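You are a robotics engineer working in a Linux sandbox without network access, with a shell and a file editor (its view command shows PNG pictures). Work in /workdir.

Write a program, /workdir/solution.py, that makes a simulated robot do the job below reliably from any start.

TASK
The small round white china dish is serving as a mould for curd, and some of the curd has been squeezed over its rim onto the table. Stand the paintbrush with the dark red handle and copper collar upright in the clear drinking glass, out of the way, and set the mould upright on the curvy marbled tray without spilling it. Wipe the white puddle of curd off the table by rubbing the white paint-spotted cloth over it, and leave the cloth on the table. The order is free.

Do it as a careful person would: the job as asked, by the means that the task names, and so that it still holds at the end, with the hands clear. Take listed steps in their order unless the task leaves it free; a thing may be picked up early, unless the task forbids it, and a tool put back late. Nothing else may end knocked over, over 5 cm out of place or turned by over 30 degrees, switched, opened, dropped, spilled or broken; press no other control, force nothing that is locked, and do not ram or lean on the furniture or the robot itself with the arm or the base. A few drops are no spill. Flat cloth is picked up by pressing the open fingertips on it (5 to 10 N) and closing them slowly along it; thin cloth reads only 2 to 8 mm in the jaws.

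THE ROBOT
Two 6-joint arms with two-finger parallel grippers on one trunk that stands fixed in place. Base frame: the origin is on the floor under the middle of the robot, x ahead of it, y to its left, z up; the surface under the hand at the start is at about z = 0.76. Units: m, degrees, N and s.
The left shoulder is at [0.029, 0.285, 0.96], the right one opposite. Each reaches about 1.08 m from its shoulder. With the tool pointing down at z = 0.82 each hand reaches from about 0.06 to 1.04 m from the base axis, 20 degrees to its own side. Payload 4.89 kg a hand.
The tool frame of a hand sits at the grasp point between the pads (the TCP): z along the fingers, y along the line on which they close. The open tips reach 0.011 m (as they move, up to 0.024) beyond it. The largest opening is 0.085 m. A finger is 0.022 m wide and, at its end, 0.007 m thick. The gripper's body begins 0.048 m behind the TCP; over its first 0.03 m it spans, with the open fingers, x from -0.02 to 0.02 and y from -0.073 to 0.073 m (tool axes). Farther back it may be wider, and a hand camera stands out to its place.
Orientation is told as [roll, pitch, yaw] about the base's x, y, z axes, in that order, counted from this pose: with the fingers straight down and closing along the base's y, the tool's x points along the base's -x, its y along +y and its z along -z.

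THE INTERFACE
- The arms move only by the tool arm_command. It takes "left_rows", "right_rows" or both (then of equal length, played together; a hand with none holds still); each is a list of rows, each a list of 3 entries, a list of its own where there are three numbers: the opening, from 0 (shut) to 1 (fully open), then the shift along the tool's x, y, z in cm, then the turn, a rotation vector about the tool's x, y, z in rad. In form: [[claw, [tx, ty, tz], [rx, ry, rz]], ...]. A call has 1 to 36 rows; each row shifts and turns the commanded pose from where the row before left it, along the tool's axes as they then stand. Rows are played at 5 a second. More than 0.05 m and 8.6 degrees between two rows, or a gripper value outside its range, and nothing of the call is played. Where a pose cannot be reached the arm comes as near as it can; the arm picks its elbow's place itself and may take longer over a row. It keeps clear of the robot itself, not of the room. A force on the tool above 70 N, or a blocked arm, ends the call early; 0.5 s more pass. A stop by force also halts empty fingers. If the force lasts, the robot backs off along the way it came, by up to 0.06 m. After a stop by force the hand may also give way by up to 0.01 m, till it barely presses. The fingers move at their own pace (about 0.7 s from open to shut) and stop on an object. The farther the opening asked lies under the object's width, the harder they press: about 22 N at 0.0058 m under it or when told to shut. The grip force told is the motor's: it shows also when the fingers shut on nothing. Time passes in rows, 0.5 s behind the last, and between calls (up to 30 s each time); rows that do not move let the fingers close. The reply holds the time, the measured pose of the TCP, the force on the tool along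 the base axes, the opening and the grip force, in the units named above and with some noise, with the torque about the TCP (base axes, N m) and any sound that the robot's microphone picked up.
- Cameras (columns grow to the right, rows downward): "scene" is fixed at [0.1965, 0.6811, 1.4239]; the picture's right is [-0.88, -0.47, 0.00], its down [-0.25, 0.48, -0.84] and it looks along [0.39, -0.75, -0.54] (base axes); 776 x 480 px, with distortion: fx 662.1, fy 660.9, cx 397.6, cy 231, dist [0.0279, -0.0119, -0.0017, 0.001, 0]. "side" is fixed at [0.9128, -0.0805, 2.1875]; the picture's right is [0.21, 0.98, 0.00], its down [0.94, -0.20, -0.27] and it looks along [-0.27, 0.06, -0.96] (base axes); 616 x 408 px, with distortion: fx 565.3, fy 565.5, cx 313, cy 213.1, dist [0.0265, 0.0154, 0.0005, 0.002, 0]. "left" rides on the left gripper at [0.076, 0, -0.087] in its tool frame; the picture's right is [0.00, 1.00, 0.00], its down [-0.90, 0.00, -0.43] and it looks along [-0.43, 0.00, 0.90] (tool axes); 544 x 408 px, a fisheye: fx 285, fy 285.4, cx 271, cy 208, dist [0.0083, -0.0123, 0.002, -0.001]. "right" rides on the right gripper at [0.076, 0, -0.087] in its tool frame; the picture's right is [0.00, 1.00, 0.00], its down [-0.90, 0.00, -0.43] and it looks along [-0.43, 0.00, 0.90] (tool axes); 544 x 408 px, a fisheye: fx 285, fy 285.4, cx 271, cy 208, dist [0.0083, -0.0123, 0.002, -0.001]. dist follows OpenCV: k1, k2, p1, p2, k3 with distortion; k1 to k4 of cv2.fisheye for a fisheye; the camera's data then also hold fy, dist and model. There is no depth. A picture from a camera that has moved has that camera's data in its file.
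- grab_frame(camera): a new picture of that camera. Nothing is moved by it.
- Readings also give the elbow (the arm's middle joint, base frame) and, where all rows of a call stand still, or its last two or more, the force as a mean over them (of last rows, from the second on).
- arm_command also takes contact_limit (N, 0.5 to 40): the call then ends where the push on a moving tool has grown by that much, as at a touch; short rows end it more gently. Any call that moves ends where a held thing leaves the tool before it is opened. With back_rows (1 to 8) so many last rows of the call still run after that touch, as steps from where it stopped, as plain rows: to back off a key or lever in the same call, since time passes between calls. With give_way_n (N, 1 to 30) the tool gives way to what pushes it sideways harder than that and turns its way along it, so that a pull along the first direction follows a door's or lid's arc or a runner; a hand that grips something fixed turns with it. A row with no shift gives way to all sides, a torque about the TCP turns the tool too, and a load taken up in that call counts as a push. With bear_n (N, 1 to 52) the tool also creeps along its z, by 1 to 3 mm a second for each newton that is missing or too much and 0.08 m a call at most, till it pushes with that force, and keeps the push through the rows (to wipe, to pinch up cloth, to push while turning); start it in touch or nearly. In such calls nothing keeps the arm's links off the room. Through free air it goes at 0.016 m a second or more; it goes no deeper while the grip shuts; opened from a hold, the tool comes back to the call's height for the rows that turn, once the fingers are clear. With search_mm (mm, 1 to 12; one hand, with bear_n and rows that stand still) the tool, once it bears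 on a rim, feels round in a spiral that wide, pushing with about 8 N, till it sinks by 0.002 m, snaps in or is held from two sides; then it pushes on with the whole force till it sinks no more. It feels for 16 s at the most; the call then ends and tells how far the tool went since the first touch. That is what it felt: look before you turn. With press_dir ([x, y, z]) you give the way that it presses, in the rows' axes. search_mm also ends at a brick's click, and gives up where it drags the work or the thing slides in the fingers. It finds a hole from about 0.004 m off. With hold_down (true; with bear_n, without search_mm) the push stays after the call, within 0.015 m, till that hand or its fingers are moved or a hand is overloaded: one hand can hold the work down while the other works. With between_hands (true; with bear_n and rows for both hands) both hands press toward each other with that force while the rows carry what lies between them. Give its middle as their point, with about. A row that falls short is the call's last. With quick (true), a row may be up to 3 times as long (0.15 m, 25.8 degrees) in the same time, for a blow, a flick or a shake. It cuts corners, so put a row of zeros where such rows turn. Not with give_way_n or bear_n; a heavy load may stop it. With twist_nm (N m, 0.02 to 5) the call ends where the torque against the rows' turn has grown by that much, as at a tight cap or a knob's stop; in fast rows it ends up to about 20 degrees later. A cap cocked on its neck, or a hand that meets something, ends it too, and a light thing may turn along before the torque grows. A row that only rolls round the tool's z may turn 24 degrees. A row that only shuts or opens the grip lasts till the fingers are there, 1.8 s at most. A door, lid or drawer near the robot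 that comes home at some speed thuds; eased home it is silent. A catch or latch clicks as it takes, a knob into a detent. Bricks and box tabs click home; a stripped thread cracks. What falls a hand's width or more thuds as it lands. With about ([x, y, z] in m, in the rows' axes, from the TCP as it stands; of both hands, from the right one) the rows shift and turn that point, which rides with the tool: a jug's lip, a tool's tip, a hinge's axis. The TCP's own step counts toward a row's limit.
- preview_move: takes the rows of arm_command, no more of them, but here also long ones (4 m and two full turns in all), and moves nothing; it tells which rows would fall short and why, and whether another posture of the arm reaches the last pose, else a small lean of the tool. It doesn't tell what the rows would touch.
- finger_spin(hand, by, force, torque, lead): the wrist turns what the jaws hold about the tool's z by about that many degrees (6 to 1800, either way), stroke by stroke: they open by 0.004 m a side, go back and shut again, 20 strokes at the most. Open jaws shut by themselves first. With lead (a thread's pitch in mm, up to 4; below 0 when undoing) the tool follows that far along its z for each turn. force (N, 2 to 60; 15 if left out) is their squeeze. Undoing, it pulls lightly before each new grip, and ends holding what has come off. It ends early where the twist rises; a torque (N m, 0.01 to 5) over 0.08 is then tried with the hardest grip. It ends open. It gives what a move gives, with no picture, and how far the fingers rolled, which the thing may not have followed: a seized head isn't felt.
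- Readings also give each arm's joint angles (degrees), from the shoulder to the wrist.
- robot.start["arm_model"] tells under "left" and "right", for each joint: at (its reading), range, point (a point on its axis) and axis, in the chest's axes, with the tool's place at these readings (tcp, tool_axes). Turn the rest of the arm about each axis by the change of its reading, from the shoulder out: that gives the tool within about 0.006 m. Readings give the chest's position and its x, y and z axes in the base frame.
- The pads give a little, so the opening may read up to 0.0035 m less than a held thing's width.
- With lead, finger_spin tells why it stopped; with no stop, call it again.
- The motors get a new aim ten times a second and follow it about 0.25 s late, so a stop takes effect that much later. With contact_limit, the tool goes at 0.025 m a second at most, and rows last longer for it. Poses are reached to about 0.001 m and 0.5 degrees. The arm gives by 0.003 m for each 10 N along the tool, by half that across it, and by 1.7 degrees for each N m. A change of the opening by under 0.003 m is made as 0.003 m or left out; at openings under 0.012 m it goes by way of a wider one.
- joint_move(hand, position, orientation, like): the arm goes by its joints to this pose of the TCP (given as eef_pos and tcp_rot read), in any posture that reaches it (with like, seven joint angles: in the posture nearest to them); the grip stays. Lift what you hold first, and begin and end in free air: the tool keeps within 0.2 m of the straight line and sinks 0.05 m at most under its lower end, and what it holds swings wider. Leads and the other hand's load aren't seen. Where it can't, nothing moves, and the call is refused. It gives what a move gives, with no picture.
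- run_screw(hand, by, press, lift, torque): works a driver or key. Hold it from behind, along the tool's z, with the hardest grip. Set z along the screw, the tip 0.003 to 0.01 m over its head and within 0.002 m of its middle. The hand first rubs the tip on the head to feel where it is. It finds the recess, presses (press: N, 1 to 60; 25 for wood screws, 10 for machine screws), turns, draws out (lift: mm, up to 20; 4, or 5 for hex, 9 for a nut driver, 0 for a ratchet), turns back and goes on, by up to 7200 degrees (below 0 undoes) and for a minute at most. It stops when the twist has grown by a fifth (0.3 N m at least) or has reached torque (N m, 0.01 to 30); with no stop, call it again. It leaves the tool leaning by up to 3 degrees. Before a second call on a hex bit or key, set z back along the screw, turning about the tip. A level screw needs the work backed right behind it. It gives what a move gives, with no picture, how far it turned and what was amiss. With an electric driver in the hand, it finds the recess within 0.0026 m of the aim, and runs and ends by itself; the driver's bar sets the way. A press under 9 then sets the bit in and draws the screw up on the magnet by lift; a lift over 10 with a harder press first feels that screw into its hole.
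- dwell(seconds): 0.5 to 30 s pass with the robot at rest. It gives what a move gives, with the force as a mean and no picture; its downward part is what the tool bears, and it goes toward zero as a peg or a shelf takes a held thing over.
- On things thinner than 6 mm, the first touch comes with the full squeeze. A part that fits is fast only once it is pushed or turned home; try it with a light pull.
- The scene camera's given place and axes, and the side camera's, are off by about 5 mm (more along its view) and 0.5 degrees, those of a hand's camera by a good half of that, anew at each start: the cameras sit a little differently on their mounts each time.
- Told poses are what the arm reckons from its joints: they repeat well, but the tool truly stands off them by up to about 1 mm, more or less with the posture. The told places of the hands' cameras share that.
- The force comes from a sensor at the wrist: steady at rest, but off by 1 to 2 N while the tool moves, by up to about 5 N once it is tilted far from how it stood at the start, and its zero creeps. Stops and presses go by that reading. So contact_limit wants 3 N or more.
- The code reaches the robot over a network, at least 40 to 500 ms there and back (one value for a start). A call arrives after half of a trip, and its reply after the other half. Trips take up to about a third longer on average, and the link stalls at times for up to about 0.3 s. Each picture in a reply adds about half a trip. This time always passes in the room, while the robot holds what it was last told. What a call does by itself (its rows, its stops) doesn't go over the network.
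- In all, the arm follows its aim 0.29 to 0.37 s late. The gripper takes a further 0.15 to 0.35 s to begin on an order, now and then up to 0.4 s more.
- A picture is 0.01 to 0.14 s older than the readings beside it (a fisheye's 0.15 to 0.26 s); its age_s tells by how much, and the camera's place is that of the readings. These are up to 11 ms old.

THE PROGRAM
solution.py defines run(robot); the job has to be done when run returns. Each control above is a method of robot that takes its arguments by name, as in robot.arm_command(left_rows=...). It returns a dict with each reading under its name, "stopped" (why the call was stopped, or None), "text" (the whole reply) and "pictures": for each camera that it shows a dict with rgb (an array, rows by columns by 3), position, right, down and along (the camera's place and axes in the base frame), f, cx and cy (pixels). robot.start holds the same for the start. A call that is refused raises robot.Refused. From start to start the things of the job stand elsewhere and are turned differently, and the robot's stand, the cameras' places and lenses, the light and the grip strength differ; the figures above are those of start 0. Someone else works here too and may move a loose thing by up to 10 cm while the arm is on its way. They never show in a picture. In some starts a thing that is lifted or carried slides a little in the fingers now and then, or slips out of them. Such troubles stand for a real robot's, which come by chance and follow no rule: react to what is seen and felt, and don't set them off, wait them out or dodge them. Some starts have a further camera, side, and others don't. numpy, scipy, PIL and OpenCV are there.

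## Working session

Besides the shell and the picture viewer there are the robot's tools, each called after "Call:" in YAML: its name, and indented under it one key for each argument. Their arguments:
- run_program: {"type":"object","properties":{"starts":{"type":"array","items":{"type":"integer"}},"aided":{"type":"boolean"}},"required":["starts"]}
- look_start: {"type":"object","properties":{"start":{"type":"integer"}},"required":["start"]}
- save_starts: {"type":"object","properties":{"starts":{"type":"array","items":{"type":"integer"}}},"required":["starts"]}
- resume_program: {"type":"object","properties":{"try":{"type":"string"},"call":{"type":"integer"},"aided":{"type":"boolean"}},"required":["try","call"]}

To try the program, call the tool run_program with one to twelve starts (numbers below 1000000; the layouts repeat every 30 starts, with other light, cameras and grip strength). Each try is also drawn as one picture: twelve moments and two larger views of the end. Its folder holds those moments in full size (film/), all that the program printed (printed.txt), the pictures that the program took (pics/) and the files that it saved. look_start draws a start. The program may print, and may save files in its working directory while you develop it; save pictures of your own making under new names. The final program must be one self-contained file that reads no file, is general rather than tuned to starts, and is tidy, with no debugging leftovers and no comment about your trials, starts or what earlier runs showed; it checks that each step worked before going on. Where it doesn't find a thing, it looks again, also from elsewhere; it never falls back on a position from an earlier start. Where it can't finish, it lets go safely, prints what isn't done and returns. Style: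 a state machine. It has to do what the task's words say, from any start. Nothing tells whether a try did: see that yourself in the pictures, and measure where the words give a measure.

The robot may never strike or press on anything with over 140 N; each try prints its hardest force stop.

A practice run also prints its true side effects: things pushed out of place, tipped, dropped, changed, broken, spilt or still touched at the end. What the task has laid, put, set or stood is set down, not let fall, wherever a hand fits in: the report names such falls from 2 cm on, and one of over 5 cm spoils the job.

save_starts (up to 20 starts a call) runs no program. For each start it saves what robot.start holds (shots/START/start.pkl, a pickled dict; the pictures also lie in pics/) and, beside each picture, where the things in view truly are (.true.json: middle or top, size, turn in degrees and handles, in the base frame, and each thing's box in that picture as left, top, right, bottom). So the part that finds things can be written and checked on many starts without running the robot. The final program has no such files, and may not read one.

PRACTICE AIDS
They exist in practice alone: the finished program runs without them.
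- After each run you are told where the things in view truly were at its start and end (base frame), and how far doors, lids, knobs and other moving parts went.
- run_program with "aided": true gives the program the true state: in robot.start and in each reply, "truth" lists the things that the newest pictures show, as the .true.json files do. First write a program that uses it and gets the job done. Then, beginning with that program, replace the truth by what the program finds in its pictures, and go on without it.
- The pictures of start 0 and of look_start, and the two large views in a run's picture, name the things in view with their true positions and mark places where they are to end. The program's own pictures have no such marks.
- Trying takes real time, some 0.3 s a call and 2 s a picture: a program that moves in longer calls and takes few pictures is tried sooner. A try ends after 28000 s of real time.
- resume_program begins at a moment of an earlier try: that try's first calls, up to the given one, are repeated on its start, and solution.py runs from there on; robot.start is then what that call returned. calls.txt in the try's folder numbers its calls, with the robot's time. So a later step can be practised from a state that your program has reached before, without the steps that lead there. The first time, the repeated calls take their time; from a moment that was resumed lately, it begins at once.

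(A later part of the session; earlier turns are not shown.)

View /workdir/view/m.png

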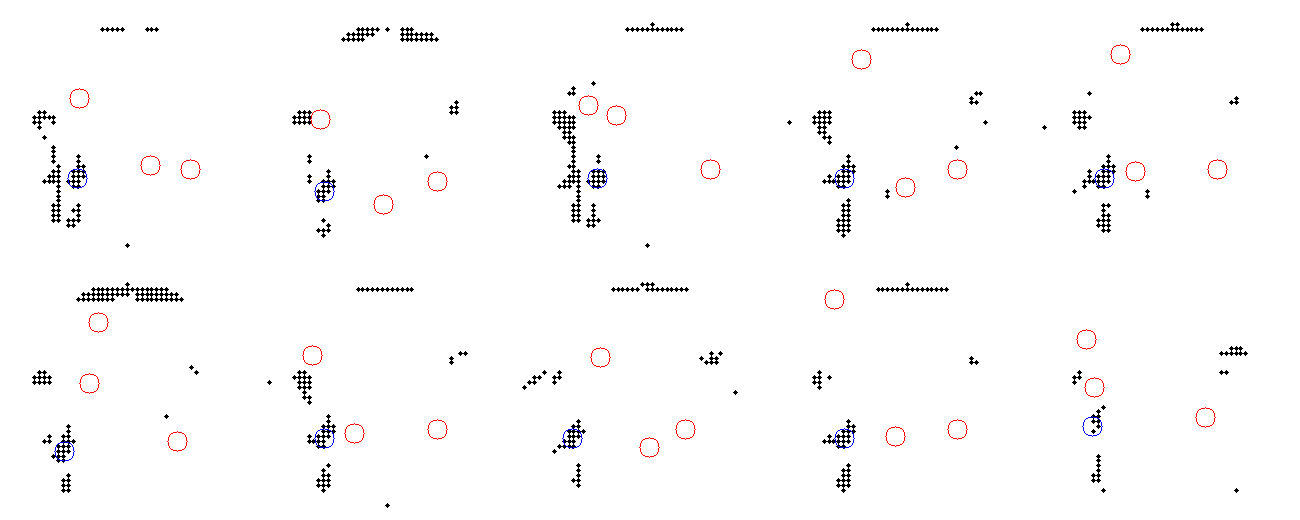

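```bash
cd /workdir && ls -la . src dev && cat src/a_head.py && cat dev/build.sh
```

```text
.:
total 76
drwxr-xr-x 10 agent agent  4096 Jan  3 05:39 .
drwxr-xr-x 22 root  root   4096 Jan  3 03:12 ..
drwxr-xr-x  2 agent agent  4096 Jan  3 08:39 __pycache__
drwxr-xr-x  2 agent agent  4096 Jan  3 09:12 dev
drwxr-xr-x  2 agent agent  4096 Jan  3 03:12 pics
drwxr-xr-x 30 agent agent  4096 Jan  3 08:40 runs
drwxr-xr-x 32 agent agent  4096 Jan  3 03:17 shots
-rw-r--r--  1 agent agent 35263 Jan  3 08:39 solution.py
drwxr-xr-x  2 agent agent  4096 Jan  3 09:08 src
drwxr-xr-x  3 agent agent  4096 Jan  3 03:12 start0
drwxr-xr-x  2 agent agent  4096 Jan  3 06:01 view

dev:
total 72
drwxr-xr-x  2 agent agent 4096 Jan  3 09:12 .
drwxr-xr-x 10 agent agent 4096 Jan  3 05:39 ..
-rw-r--r--  1 agent agent 2155 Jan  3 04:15 base.py
-rwxr-xr-x  1 agent agent  336 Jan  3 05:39 build.sh
-rw-r--r--  1 agent agent 1259 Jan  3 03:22 cam.py
-rw-r--r--  1 agent agent 2317 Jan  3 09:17 data.py
-rw-r--r--  1 agent agent 3433 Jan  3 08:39 exp_lean.py
-rw-r--r--  1 agent agent 1113 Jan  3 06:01 feas.py
-rw-r--r--  1 agent agent  656 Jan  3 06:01 logs.py
-rw-r--r--  1 agent agent  835 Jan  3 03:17 mont.py
-rw-r--r--  1 agent agent  902 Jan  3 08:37 moves.py
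-rw-r--r--  1 agent agent 2480 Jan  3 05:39 patch_log.py
-rw-r--r--  1 agent agent 1363 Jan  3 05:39 patch_truth.py
-rw-r--r--  1 agent agent 1508 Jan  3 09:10 t_brush.py
-rw-r--r--  1 agent agent  607 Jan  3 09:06 t_cal.py
-rw-r--r--  1 agent agent 1305 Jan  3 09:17 t_cloth.py
-rw-r--r--  1 agent agent  849 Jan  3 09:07 t_ring.py
-rw-r--r--  1 agent agent  874 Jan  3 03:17 table.py

src:
total 60
drwxr-xr-x  2 agent agent  4096 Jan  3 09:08 .
drwxr-xr-x 10 agent agent  4096 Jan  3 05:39 ..
-rw-r--r--  1 agent agent  3753 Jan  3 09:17 a_head.py
-rw-r--r--  1 agent agent 18736 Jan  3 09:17 b_vision.py
-rw-r--r--  1 agent agent  6510 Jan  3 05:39 c_hand.py
-rw-r--r--  1 agent agent 17884 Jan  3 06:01 d_job.py
"""Stand the red brush in the glass, set the curd mould on the tray, wipe up the puddle.

Things are found by matching their outlines in the pictures, and are looked at
again from close by just before each grasp. Units: m, degrees, N; base frame.
"""
from collections import Counter, namedtuple
from itertools import product

import cv2
import numpy as np
from scipy import ndimage
from scipy.spatial.transform import Rotation

UP = np.array([0.0, 0.0, 1.0])
TABLE = 0.76
WORK_AREA = (0.16, 1.18, -0.56, 0.50)       # x from, x to, y from, y to

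FULL_OPENING = 0.085
FINGER_TIP = 0.024                          # beyond the TCP, jaws nearly shut
FINGER_HALF_WIDTH = 0.011
TRAVEL_HEIGHT = TABLE + 0.27

BRUSH_AT_RIM = 0.0325                       # from the glass's axis, where it leans on the rim
GLASS_RADIUS, GLASS_RIM, GLASS_FLOOR = 0.0385, TABLE + 0.092, TABLE + 0.012
DISH_RADIUS, DISH_HEIGHT, DISH_FLARE = 0.042, 0.027, 12.0
TRAY_RIM, TRAY_FLOOR, TRAY_LOBE = TABLE + 0.02, TABLE + 0.004, 0.0695
SMALL_DROP = 12e-6                          # its area; anything larger is wiped again

Pose = namedtuple("Pose", "position axes")
Stick = namedtuple("Stick", "foot axis")    # the axis points to the bristles
Post = namedtuple("Post", "centre radius top")


class Setback(Exception):
    """A step did not go as planned."""


# ---------------------------------------------------------------- geometry

def unit(vector):
    return vector / (np.linalg.norm(vector) + 1e-12)


def heading(azimuth):
    return np.array([np.cos(np.radians(azimuth)), np.sin(np.radians(azimuth)), 0.0])


def azimuth_of(vector):
    return float(np.degrees(np.arctan2(vector[1], vector[0])))


def wrap(angle):
    return (angle + 180.0) % 360.0 - 180.0


def at(point, z):
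    return np.array([point[0], point[1], z])


def gap(a, b):
    """Distance in plan."""
    return float(np.hypot(a[0] - b[0], a[1] - b[1]))


def lean_of(axis):
    return float(np.degrees(np.arccos(np.clip(axis[2], -1.0, 1.0))))


def tool_axes(yaw=0.0, pitch=0.0, roll=0.0):
    turn = Rotation.from_euler("xyz", [roll, pitch, yaw], degrees=True)
    return turn.as_matrix() @ np.diag([-1.0, 1.0, -1.0])


def turn_onto(a, b):
    """The smallest rotation that takes direction a to direction b."""
    normal = np.cross(a, b)
    return Rotation.from_rotvec(unit(normal) * np.arctan2(np.linalg.norm(normal), a @ b)).as_matrix()


def shifted(pose, shift):
    return Pose(pose.position + shift, pose.axes)


def in_tool(pose, stick):
    return Stick(pose.axes.T @ (stick.foot - pose.position), pose.axes.T @ stick.axis)


def in_base(pose, stick):
    return Stick(pose.position + pose.axes @ stick.foot, pose.axes @ stick.axis)


def clearance(pose, opening, posts):
    """Smallest distance from the gripper and its camera, taken as balls, to upright posts."""
    finger, knuckle = opening / 2 + 0.004, 0.03 + opening / 4
    balls = np.array([[0, finger, 0.012, 0.012], [0, -finger, 0.012, 0.012],
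                      [0, knuckle, -0.05, 0.024], [0, -knuckle, -0.05, 0.024],
                      [0, 0, -0.1, 0.045], [0, 0, -0.17, 0.045], [0, 0, -0.24, 0.065],
                      [0.076, 0, -0.095, 0.03]])
    centres = pose.position + balls[:, :3] @ pose.axes.T
    return room_between(centres, balls[:, 3], posts)


def room_between(centres, radii, posts):
    """Smallest distance from balls to upright posts."""
    if not posts:
        return 1.0
    table = np.array([[post.centre[0], post.centre[1], post.radius, post.top] for post in posts])
    beside = np.linalg.norm(centres[:, None, :2] - table[:, :2], axis=2) - table[:, 2]
    distance = np.hypot(np.maximum(beside, 0.0), np.maximum(centres[:, 2:] - table[:, 3], 0.0))
    return float(np.min(distance.T - radii))


#!/bin/bash
# build.sh [final|log|truth]
cd /workdir; cat src/a_head.py src/b_vision.py src/c_hand.py src/d_job.py > solution.py
[ "$1" != final ] && cat dev/patch_log.py >> solution.py
[ "$1" = truth ] && cat dev/patch_truth.py >> solution.py
[ -n "$2" ] && cat $2 >> solution.py
python3 -m py_compile solution.py && wc -l solution.py
```

```bash
cd /workdir && cat src/b_vision.py
```

```text
# ---------------------------------------------------------------- seeing

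class View:
    """A picture of a hand's fisheye camera, as logarithms of its colours, with the gripper masked out."""

    def __init__(self, picture, pose, opening, offset):
        self.pose = pose
        self.place = np.array(picture["position"], float) + pose.axes @ offset
        self.axes = np.array([picture["right"], picture["down"], picture["along"]], float)
        self.focal = np.array([picture["f"], picture["fy"]])
        self.middle = np.array([picture["cx"], picture["cy"]])
        self.bend = np.append(np.array(picture["dist"], float)[::-1], 1.0)
        rgb = np.asarray(picture["rgb"], np.float32)
        self.colour = np.log(rgb + 12.0)
        self.light = self.colour.mean(axis=2)
        self.unclipped = np.float32(cv2.blur(rgb, (3, 3)).max(axis=2) < 252)
        self.white = float(np.percentile(self.light[:230], 75))
        self.free = np.ones(self.light.shape, np.float32)
        inner = max(1200.0 * opening - 8.0, 5.0)
        finger = np.array([[inner, -54], [inner + 42, -54], [inner + 85, 2], [300, 60], [300, 150],
                           [0, 150], [0, 77], [0.9 * inner, 77]])
        for side in (-1, 1):
            cv2.fillPoly(self.free, [np.int32(self.project(pose.position[None]) + finger * [side, 1])], 0.0)

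    def project(self, points):
        local = (points - self.place) @ self.axes.T
        aside = np.hypot(local[..., 0], local[..., 1]) + 1e-9
        angle = np.arctan2(aside, local[..., 2])
        radius = angle * np.polyval(self.bend, angle ** 2)
        pixels = local[..., :2] * (radius / aside)[..., None] * self.focal + self.middle
        return np.where(angle[..., None] < 1.02, pixels, -99.0).astype(np.float32)

    def sees(self, pixels):
        return read(self.free, pixels, cv2.BORDER_CONSTANT) > 0.99


class Chart:
    """A level grid over the work area, or round a place, onto which pictures are laid."""

    def __init__(self, near=None, half=0.16, step=0.00075):
        if near is None:
            (x0, x1, y0, y1), step = WORK_AREA, max(step, 0.0015)
        else:
            x0, x1, y0, y1 = near[0] - half, near[0] + half, near[1] - half, near[1] + half
        self.step = step
        self.grid = np.dstack(np.meshgrid(np.arange(x0, x1, step), np.arange(y0, y1, step), indexing="ij"))

    def lay(self, view, z, unclipped=False):
        """The view's colours on the plane at height z, with white as 0, and how sharply it sees each place."""
        points = np.dstack([self.grid, np.full(self.grid.shape[:2], z)])
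        pixels = view.project(points)
        sharpness = 0.4 ** 2 * (view.place[2] - z) / np.linalg.norm(points - view.place, axis=2) ** 3
        seen = view.sees(pixels) * np.minimum(sharpness, 1.0) ** 2
        return read(view.colour, pixels) - view.white, seen * read(view.unclipped, pixels) if unclipped else seen

    def blur(self, image, size):
        return cv2.GaussianBlur(image.astype(np.float32), (0, 0), max(0.9, size / self.step))

    def median(self, image, size):
        coarse = cv2.resize(image, None, fx=15 * self.step / size, fy=15 * self.step / size, interpolation=cv2.INTER_AREA)
        coarse = ndimage.median_filter(coarse, size=(15, 15, 1)[:image.ndim])
        return cv2.resize(coarse, image.shape[1::-1])

    def disc(self, radius):
        return cv2.getStructuringElement(cv2.MORPH_ELLIPSE, (2 * round(radius / self.step) + 1,) * 2)

    def widen(self, mask, radius):
        return ndimage.distance_transform_edt(~mask) * self.step <= radius if mask.any() else mask

    def around(self, point, radius):
        return np.linalg.norm(self.grid - point[:2], axis=2) < radius

    def peak(self, score, least):
        """The place of the highest score, or None if that is under least."""
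        index = np.unravel_index(np.argmax(score), score.shape)
        return at(self.grid[index], TABLE) if score[index] >= least else None


def read(image, pixels, border=cv2.BORDER_REPLICATE):
    return cv2.remap(image, pixels[..., 0], pixels[..., 1], cv2.INTER_LINEAR, borderMode=border)


def spread(image, kernel):
    kernel = (kernel / np.abs(kernel).sum()).astype(np.float32)
    return cv2.filter2D(image.astype(np.float32), -1, kernel, borderType=cv2.BORDER_CONSTANT)


def patches_of(mask):
    labels, count = ndimage.label(mask)
    return (labels == label for label in range(1, count + 1))


def sideways(pixels, ahead):
    """Unit vectors in the picture, square to the way from pixels to ahead."""
    way = (ahead - pixels)[..., ::-1] * np.float32([1, -1])
    return way / (np.linalg.norm(way, axis=-1, keepdims=True) + 1e-6)


def search(score, start, scatter, count=600, rounds=9):
    """Maximise score(rows of parameters) by ever narrower sampling; gives the best row and its score."""
    random = np.random.default_rng(0)
    best, scatter = np.atleast_2d(start).astype(float), np.array(scatter, float)
    for _ in range(rounds):
        rows = best[random.integers(len(best), size=count)] + random.normal(size=(count, len(scatter))) * scatter
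        rows = np.vstack([best, rows])
        scores = score(rows)
        best, scatter = rows[np.argsort(-scores)[:10]], scatter * 0.62
    return best[0], float(scores.max())


def camera_offset(views):
    """How far a camera sits off its told place, in tool axes, judged by the tips of the open fingers."""
    corners = np.array([[11, 7, 2], [11, 7, 9], [11, 0, 9], [-11, 0, 9], [-11, 0, -9]]) / 1000.0
    corners[:, 1] += FULL_OPENING / 2
    outline = corners[:-1] + np.linspace(0.1, 0.9, 7)[:, None, None] * np.diff(corners, axis=0)

    def score(offsets):
        total = 0.0
        for view, side in product(views, (-1, 1)):
            points = (outline * [1, side, 1] - offsets[:, None, None]) @ view.pose.axes.T + view.pose.position
            pixels = view.project(points).reshape(len(offsets), -1, 2)
            pixels, out = pixels[:, :-4], sideways(pixels[:, :-4], pixels[:, 4:]) * np.float32(-1.2 * side)
            total += np.tanh(read(view.light, pixels + out) - read(view.light, pixels - out)).mean(axis=1)
        return total

    return search(score, np.zeros(3), [0.003] * 3, count=1500)[0]


# -- round things

def edges(chart, light):
    """Sharp edges as complex numbers: a strength from 0 to 1, at twice the angle of their normal."""
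    along_x, along_y = np.gradient(chart.blur(light, 0.0007) - chart.blur(light, 0.003), chart.step)
    slope = along_x + 1j * along_y
    return slope ** 2 / (np.abs(slope) ** 2 + 15.0 ** 2)


def dark_lines(chart, light):
    """Thin dark lines, in the same form as edges."""
    depth = cv2.morphologyEx(chart.blur(light, 0.0005), cv2.MORPH_BLACKHAT, chart.disc(0.004))
    along_x, along_y = np.gradient(chart.blur(light, 0.0012))
    (xx, xy), yy = np.gradient(along_x), np.gradient(along_y, axis=1)
    bend = xx - yy + 2j * xy
    return bend / (np.abs(bend) + 1e-4) * depth ** 2 / (depth ** 2 + 0.12 ** 2) * (xx + yy > 0)


def ring_scores(views, chart, z, radius, feature, shades, width=0.001):
    """How well a level ring fits at each place, where what it encloses lies between two shades."""
    span = np.arange(-round(radius / chart.step) - 8, round(radius / chart.step) + 9) * chart.step
    offset = span[:, None] + 1j * span[None, :]
    ring, core = np.exp(-0.5 * ((np.abs(offset) - radius) / width) ** 2), np.abs(offset) < 0.65 * radius
    normal = np.exp(2j * np.angle(offset))
    total, weight = 0.0, 0.0
    for view in views:
        colour, seen = chart.lay(view, z)
        light = colour.mean(axis=2)
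        field = feature(chart, light) * seen
        fit = (spread(field.real, ring * normal.real) + spread(field.imag, ring * normal.imag)) * 2 / np.pi
        shade = spread(light * seen, core) / (spread(seen, core) + 1e-3)
        fit *= np.clip(1.0 + 5.0 * np.minimum(shade - shades[0], shades[1] - shade), 0.0, 1.0)
        if len(views) > 1:
            fit = cv2.dilate(fit, chart.disc(0.003)) + 0.1 * fit
        total, weight = total + fit, weight + spread(seen, ring)
    return total / np.maximum(weight, 0.7)


def find_glass(views, near=None):
    chart = Chart(near)
    return chart.peak(ring_scores(views, chart, GLASS_RIM, GLASS_RADIUS, dark_lines, (-0.7, 1.0)), 0.36)


def find_dish(views, near=None, floor=TABLE):
    chart = Chart(near)
    return chart.peak(ring_scores(views, chart, floor + DISH_HEIGHT, DISH_RADIUS, edges, (-0.2, 1.0)), 0.48)


def find_tray(views, near=None):
    """The middle of the tray's large lobe."""
    chart = Chart(near, 0.19, 0.001)
    return chart.peak(ring_scores(views, chart, TRAY_RIM, TRAY_LOBE, edges, (-1.0, -0.1), 0.0018), 0.34)


def find_ornament(views, tray):
    """A reddish thing that stands on the tray, or None."""
    chart = Chart(tray, 0.17, 0.003)
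    laid = [chart.lay(view, TRAY_RIM + 0.025) for view in views]
    red = sum(np.clip(colour[..., 0] - colour[..., 1], 0.0, 0.3) * seen for colour, seen in laid)
    red = chart.blur(red, 0.015) / np.maximum(chart.blur(sum(seen for _, seen in laid), 0.015), 0.1)
    place = chart.peak(red * chart.around(tray, 0.11), 0.12)
    return None if place is None else Post(place, 0.034, TRAY_RIM + 0.04)


def find_clutter(views):
    """Posts wherever all pictures show something dark at the height of the glass's rim."""
    chart = Chart(step=0.005)
    laid = [chart.lay(view, GLASS_RIM) for view in views]
    dark = sum((colour.mean(axis=2) < -0.4) & (seen > 0.02) for colour, seen in laid)
    seeing = sum(seen > 0.02 for _, seen in laid)
    solid = ndimage.binary_erosion((dark == seeing) & (seeing > 1))
    return [Post(place, 0.03, GLASS_RIM + 0.08) for place in chart.grid[::4, ::4][solid[::4, ::4]]]


# -- the brush

def brush_scores(views, feet, axes):
    """How well brushes fit the pictures: a dark handle that ends at the foot, a copper collar, dark bristles."""
    pieces = ([-7, -4, -1.5], np.linspace(1, 137, 20), np.linspace(146, 176, 8), [140, 143, 180, 183])
    along = np.concatenate(pieces) / 1000.0
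    parts = np.repeat(np.eye(len(pieces)), [len(piece) for piece in pieces], axis=0)
    radius = np.interp(along, [0.0, 0.06, 0.115, 0.145, 0.18], [0.0015, 0.003, 0.004, 0.0032, 0.0018])
    by_shade = along < 0.139
    points = feet[:, None] + along[:, None] * axes[:, None]
    total, weight = 0.0, 0.3
    for view in views:
        pixels = view.project(points)
        across = sideways(pixels, view.project(points + 0.002 * axes[:, None]))
        half = (radius * view.focal[0] / np.linalg.norm(points - view.place, axis=2))[..., None].astype(np.float32)
        inside, beside = (np.stack([read(view.colour, pixels + side * across * reach) for side in (-1, 1)])
                          for reach in (0.5 * half, half + 1.5))
        darker = np.tanh((beside.mean(axis=3) - inside.mean(axis=3).min(axis=0)) / 0.6)
        redder = np.tanh(((inside.mean(axis=0) - beside) @ np.float32([1, 0, -1])) / 0.35)
        fit = np.where(by_shade, darker, redder)
        flank = across * (half + 1.5) * np.float32(by_shade)[:, None]
        seen = view.sees(pixels + flank) & view.sees(pixels - flank)
        total += ((fit.min(axis=0) + fit.mean(axis=0)) / 2 * seen) @ parts
        weight += seen @ parts
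    beyond, handle, collar, past_collar = (total / weight).T
    return 0.55 * handle + 0.45 * np.minimum(collar, handle + 0.1) - 0.08 * (np.abs(beyond) + np.abs(past_collar))


def best_stick(views, sticks, oddness, starts, scatter, least):
    """The best of the brushes that sticks(rows) describes, searched from each start; None if it fits badly."""
    fits = [search(lambda rows: brush_scores(views, *sticks(rows)) - oddness(rows), start, scatter) for start in starts]
    row, fit = max(fits, key=lambda fit: fit[1], default=(None, 0.0))
    return Stick(*(part[0] for part in sticks(row[None]))) if fit >= least else None


def copper_spots(views, chart, z):
    """Small places that are redder than what lies round them."""
    spots = []
    for view in views:
        colour, seen = chart.lay(view, z)
        red = chart.blur(colour[..., 0] - colour[..., 2], 0.002)
        red = cv2.morphologyEx(red, cv2.MORPH_TOPHAT, chart.disc(0.008)) * (seen > 0.1)
        peaks = (red == cv2.dilate(red, chart.disc(0.008))) & (red > 0.12)
        spots += list(chart.grid[peaks][np.argsort(-red[peaks])[:25]])
    return spots


def find_lying_brush(views, near=None):
    """Rows hold the place of the collar's middle, and the azimuth and slope of the brush."""
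    def sticks(rows):
        azimuths, slopes = np.radians(rows[:, 3:].T)
        axes = np.column_stack([np.cos(azimuths) * np.cos(slopes), np.sin(azimuths) * np.cos(slopes), np.sin(slopes)])
        return rows[:, :3] - 0.16 * axes, axes

    def oddness(rows):
        low = np.minimum(sticks(rows)[0][:, 2], rows[:, 2])
        return 20.0 * np.abs(low - np.clip(low, TABLE + 0.002, TRAY_RIM + 0.003)) + 0.002 * np.abs(rows[:, 4])

    chart = Chart(near, 0.25, 0.0015)
    guesses = []
    for z in (TABLE + 0.003, TRAY_RIM + 0.002):
        for x, y in copper_spots(views, chart, z):
            rows = np.array([[x, y, z, azimuth, 0.0] for azimuth in np.arange(0.0, 360.0, 1.5)])
            scores = brush_scores(views, *sticks(rows))
            guesses.append((scores.max(), rows[np.argmax(scores)]))
    starts = [row for _, row in sorted(guesses, key=lambda guess: -guess[0])[:6]]
    return best_stick(views, sticks, oddness, starts, [0.004, 0.004, 0.004, 1.5, 1.5], 0.52)


def find_held_brush(view, held):
    """The brush in tool axes. Rows hold how far it has slid, shifted and turned between the pads."""
    across = np.array([0.0, 1.0, 0.0])
    axis = unit(held.axis * [1, 0, 1])
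    normal, length = np.cross(axis, across), -held.foot @ axis
    grip = (held.foot + axis * length) * [1, 0, 1]

    def sticks(rows):
        axes = axis + np.outer(rows[:, 3], normal) + np.outer(rows[:, 4], across)
        axes /= np.linalg.norm(axes, axis=1, keepdims=True)
        feet = grip + np.outer(rows[:, 1], normal) + np.outer(rows[:, 2], across) - axes * (length + rows[:, :1])
        return view.pose.position + feet @ view.pose.axes.T, axes @ view.pose.axes.T

    starts = [[slide, 0.0, 0.0, turn, 0.0] for slide, turn in product((-0.015, 0.0, 0.015), (-0.2, 0.0, 0.2))]
    brush = best_stick([view], sticks, lambda rows: np.abs(rows) @ [0.5, 5.0, 1.0, 0.25, 0.3], starts,
                       [0.005, 0.001, 0.001, 0.06, 0.015], 0.35)
    return brush and in_tool(view.pose, brush)


def find_standing_brush(views, glass):
    """Rows hold where the brush meets the glass's floor and where it passes the rim, from the glass's axis."""
    def sticks(rows):
        feet = np.column_stack([glass[:2] + rows[:, :2], np.full(len(rows), GLASS_FLOOR + 0.001)])
        axes = np.column_stack([rows[:, 2:] - rows[:, :2], np.full(len(rows), GLASS_RIM - GLASS_FLOOR)])
        return feet, axes / np.linalg.norm(axes, axis=1, keepdims=True)

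    def oddness(rows):
        outside = np.maximum(np.hypot(rows[:, 0], rows[:, 1]) - BRUSH_AT_RIM, 0.0)
        return 30.0 * (outside + np.maximum(np.abs(np.hypot(rows[:, 2], rows[:, 3]) - BRUSH_AT_RIM) - 0.003, 0.0))

    feet = [foot for foot in product(np.arange(-0.03, 0.031, 0.005), repeat=2) if np.hypot(*foot) < BRUSH_AT_RIM]
    rows = np.array([[*foot, *heading(azimuth)[:2] * BRUSH_AT_RIM] for foot in feet for azimuth in range(0, 360, 4)])
    likeliest = rows[np.argsort(-brush_scores(views, *sticks(rows)))[:30]]
    return best_stick(views, sticks, oddness, [likeliest], [0.003] * 4, 0.38)


# -- the cloth and the curd

def find_cloth(views, near=None):
    """The middle of a cluster of small violet, green and pink spots on a pale ground."""
    chart = Chart(near, 0.2, 0.0015)
    total, weight = 0.0, 0.0
    for view in views:
        colour, seen = chart.lay(view, TABLE + 0.004, unclipped=True)
        pale = ~chart.widen((chart.blur(colour.mean(axis=2), 0.001) < -0.6) & (seen > 0), 0.008)
        colour = chart.blur(colour, 0.0015)
        red, green, blue = np.moveaxis(colour - chart.blur(colour, 0.012), 2, 0)
        tints = np.dstack([blue - np.maximum(red, green), green - np.maximum(red, blue), red - np.maximum(green, blue)])
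        tints = cv2.morphologyEx(np.maximum(tints, 0.0), cv2.MORPH_TOPHAT, chart.disc(0.007))
        total, weight = total + np.clip(tints / 0.02 - 1.0, 0.0, 1.0) * (seen * pale)[..., None], weight + seen
    spots = chart.blur(total, 0.025) / np.maximum(chart.blur(weight, 0.025), 0.2)[..., None]
    return chart.peak(np.cbrt(spots.prod(axis=2)), 0.006)


def find_puddle(views, near=None, dish=None):
    """Points of a smooth patch that is lighter and creamier than the bare table round it."""
    chart = Chart(near, 0.2, 0.0015)
    total, weight = 0.0, 1e-3
    for view in views:
        colour, seen = chart.lay(view, TABLE + 0.002, unclipped=True)
        total, weight = total + (colour - chart.median(colour, 0.22)) * seen[..., None], weight + seen
    colour = chart.blur(total / weight[..., None], 0.002)
    light = colour.mean(axis=2)
    cream = np.minimum(colour[..., 0] - colour[..., 2], 0.06) + 0.4 * np.minimum(light, 0.08)
    best, best_fit = None, -0.035
    for patch in patches_of(ndimage.binary_opening((cream > 0.03) & (light > 0.0), chart.disc(0.005))):
        points = chart.grid[patch]
        if 0.0015 < len(points) * chart.step ** 2 < 0.014 and (dish is None or gap(points.mean(axis=0), dish) > 0.05):
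            border = chart.widen(patch, 0.03) & ~chart.widen(patch, 0.01)
            fit = cream[patch].mean() - 2.0 * (np.abs(light[border]).mean() + light[patch].std())
            if fit > best_fit:
                best, best_fit = points, fit
    return best


def find_smears(view, middle, cloth):
    """Points of the curd that is left round the wiped place; None if the picture cannot tell."""
    chart = Chart(middle, 0.17)
    colour, seen = chart.lay(view, TABLE + 0.001, unclipped=True)
    if np.mean(seen[chart.around(middle, 0.08)] > 0.3) < 0.8:
        return None
    colour = chart.blur(colour, 0.0008)
    light, blue = colour.mean(axis=2), colour[..., 2] - colour[..., 1]
    foreign = (light < -0.6) | (blue - np.median(blue) > 0.08) | (seen == 0)
    foreign = ndimage.binary_opening(foreign, chart.disc(0.001))
    bare = ~chart.widen(foreign, 0.015) & chart.around(middle, 0.15) & ~chart.around(cloth, 0.125)
    relief = np.abs(light - chart.median(light, 0.03))
    marks = bare & (relief > max(0.03, 7.0 * np.median(relief)))
    smears = [chart.grid[patch & marks] for patch in patches_of(chart.widen(marks, 0.003))]
    return np.vstack([np.empty((0, 2))] + [smear for smear in smears if len(smear) * chart.step ** 2 > SMALL_DROP])
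```

```bash
cd /workdir && cat src/c_hand.py
```

```text
# ---------------------------------------------------------------- the arms

class Hand:
    """One arm with its gripper and its camera."""

    ARM_SPAN, ARM_OFFSET, WRIST_LINK, TOOL_LENGTH = 0.80, 0.127, 0.1, 0.242

    def __init__(self, robot, side):
        self.robot, self.side = robot, side
        self.sign = 1.0 if side == "left" else -1.0
        self.reading = robot.start
        self.opening = float(robot.start[side + "_grip_width"])
        self.load = None
        self.camera_shift = np.zeros(3)
        first_joint = robot.start["arm_model"][side]["point"][0]
        self.shoulder = np.add(robot.start["chest position"], first_joint)

    @property
    def pose(self):
        roll, pitch, yaw = self.reading[self.side + "_tcp_rot"]
        return Pose(np.array(self.reading[self.side + "_eef_pos"], float), tool_axes(yaw, pitch, roll))

    @property
    def width(self):
        return self.reading[self.side + "_grip_width"]

    def bearing(self, point):
        """Azimuth in which the arm points when its wrist is over the point."""
        out = point - self.shoulder
        aside = np.arcsin(min(1.0, self.ARM_OFFSET / np.hypot(out[0], out[1])))
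        return azimuth_of(out) + self.sign * np.degrees(aside)

    def spare_reach(self, pose):
        """How much farther the arm could stretch at this pose; below 0 it is not to be used."""
        along = pose.axes[:, 2]
        wrist = pose.position - along * self.TOOL_LENGTH
        across = heading(self.bearing(wrist) + 90.0)
        link = unit(np.cross(along, across))
        joint = wrist + self.sign * across * self.ARM_OFFSET - link * self.WRIST_LINK
        twist = azimuth_of([-pose.axes[:, 0] @ link, -pose.axes[:, 0] @ np.cross(link, along)])
        span = np.linalg.norm(joint - self.shoulder)
        if abs(twist) > 160 or abs(along @ across) > 0.88 or joint[2] < TABLE + 0.125:
            return -1.0
        return min(self.ARM_SPAN - span, span - 0.22)

    def play(self, rows, **options):
        """Play rows; True if they ran to their end."""
        for first in range(0, len(rows), 36):
            self.reading = self.robot.arm_command(**{self.side + "_rows": rows[first:first + 36]}, **options)
            if self.reading["stopped"]:
                return False
        return True

    def row(self, shift=(0, 0, 0), turn=(0, 0, 0)):
        return [min(1.0, self.opening / FULL_OPENING), [100.0 * float(s) for s in shift], [float(t) for t in turn]]

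    def rows_to(self, goal, step, turn_step, eased):
        """Rows along the straight line to the goal, none longer than step and turn_step."""
        position, axes = self.pose
        shift = goal.position - position
        turn = Rotation.from_matrix(axes.T @ goal.axes).as_rotvec()
        steps = max(np.linalg.norm(shift) / step, np.degrees(np.linalg.norm(turn)) / turn_step)
        count = max(1, int(np.ceil(steps + (2 if eased else 0))))
        index = np.arange(count)
        shares = np.minimum(np.minimum(index + 1, count - index), 3.0 if eased else 1.0)
        rows = []
        for share in shares / shares.sum():
            rows.append(self.row(axes.T @ shift * share, turn * share))
            axes = axes @ Rotation.from_rotvec(turn * share).as_matrix()
        return rows

    def move(self, goal, step=0.035, turn_step=6.0):
        """Move through free air; anything but arriving with the load in hand is a setback."""
        finished = self.play(self.rows_to(goal, step, turn_step, eased=True))
        self.check_load()
        if not finished:
            raise Setback("the %s arm was stopped: %s" % (self.side, self.reading["stopped"]))
        if np.linalg.norm(self.pose.position - goal.position) > 0.012:
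            raise Setback("the %s arm fell short of its goal" % self.side)

    def feel(self, goal, step=0.003, force=4.0):
        """Move slowly toward the goal; True if something was touched on the way."""
        return not self.play(self.rows_to(goal, step, 3.0, eased=False), contact_limit=force)

    def nudge(self, shift):
        self.play([self.row(self.pose.axes.T @ shift), self.row(), self.row()])

    def set_opening(self, opening):
        self.opening = opening
        self.play([self.row()] * 4)

    def shut(self):
        self.opening = 0.0
        self.play([self.row()])
        self.play([self.row()] * 2)

    def release(self, opening):
        self.load = None
        self.set_opening(opening)

    def check_load(self):
        if self.load and self.width < 0.0015:
            lost, self.load = self.load, None
            raise Setback("the %s slipped out of the fingers" % lost)

    def rise(self):
        """Go up to the travel height, drawing in where the arm is at full stretch."""
        position, axes = self.pose
        if position[2] < TRAVEL_HEIGHT - 0.01:
            goal = Pose(at(position, TRAVEL_HEIGHT), axes)
            self.move(self.within_reach(goal))

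    def within_reach(self, pose):
        """The pose, drawn in toward the shoulder as far as need be."""
        inward = unit(at(self.shoulder - pose.position, 0.0))
        for pull in np.arange(0.0, 0.4, 0.01):
            if self.spare_reach(shifted(pose, inward * pull)) >= 0:
                return shifted(pose, inward * pull)
        return pose

    def travel(self, goal):
        """Go to a pose over the top of everything that stands on the table."""
        start = self.pose
        turn = np.degrees(Rotation.from_matrix(start.axes.T @ goal.axes).magnitude())
        if gap(start.position, goal.position) > 0.05 or turn > 25:
            self.rise()
            start = self.pose
            over = self.within_reach(Pose(at(goal.position, max(goal.position[2], TRAVEL_HEIGHT)), goal.axes))
            if turn > 50:
                middle = (start.position + over.position) / 2
                bearing = self.bearing(middle)
                yaws = [wrap(azimuth_of(pose.axes[:, 1]) - 90.0 - bearing) for pose in (start, over)]
                self.move(self.within_reach(Pose(middle, tool_axes(bearing + np.mean(yaws)))))
            self.move(over)
        if np.linalg.norm(self.pose.position - goal.position) > 0.002 or turn <= 25:
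            self.move(goal)

    def park(self):
        self.travel(Pose(self.shoulder + [0.36, self.sign * 0.22, 0.17], tool_axes(self.sign * 20.0)))

    def look(self):
        picture = self.robot.grab_frame(camera=self.side)["pictures"][self.side]
        return View(picture, self.pose.axes @ self.camera_shift, self.opening)
```

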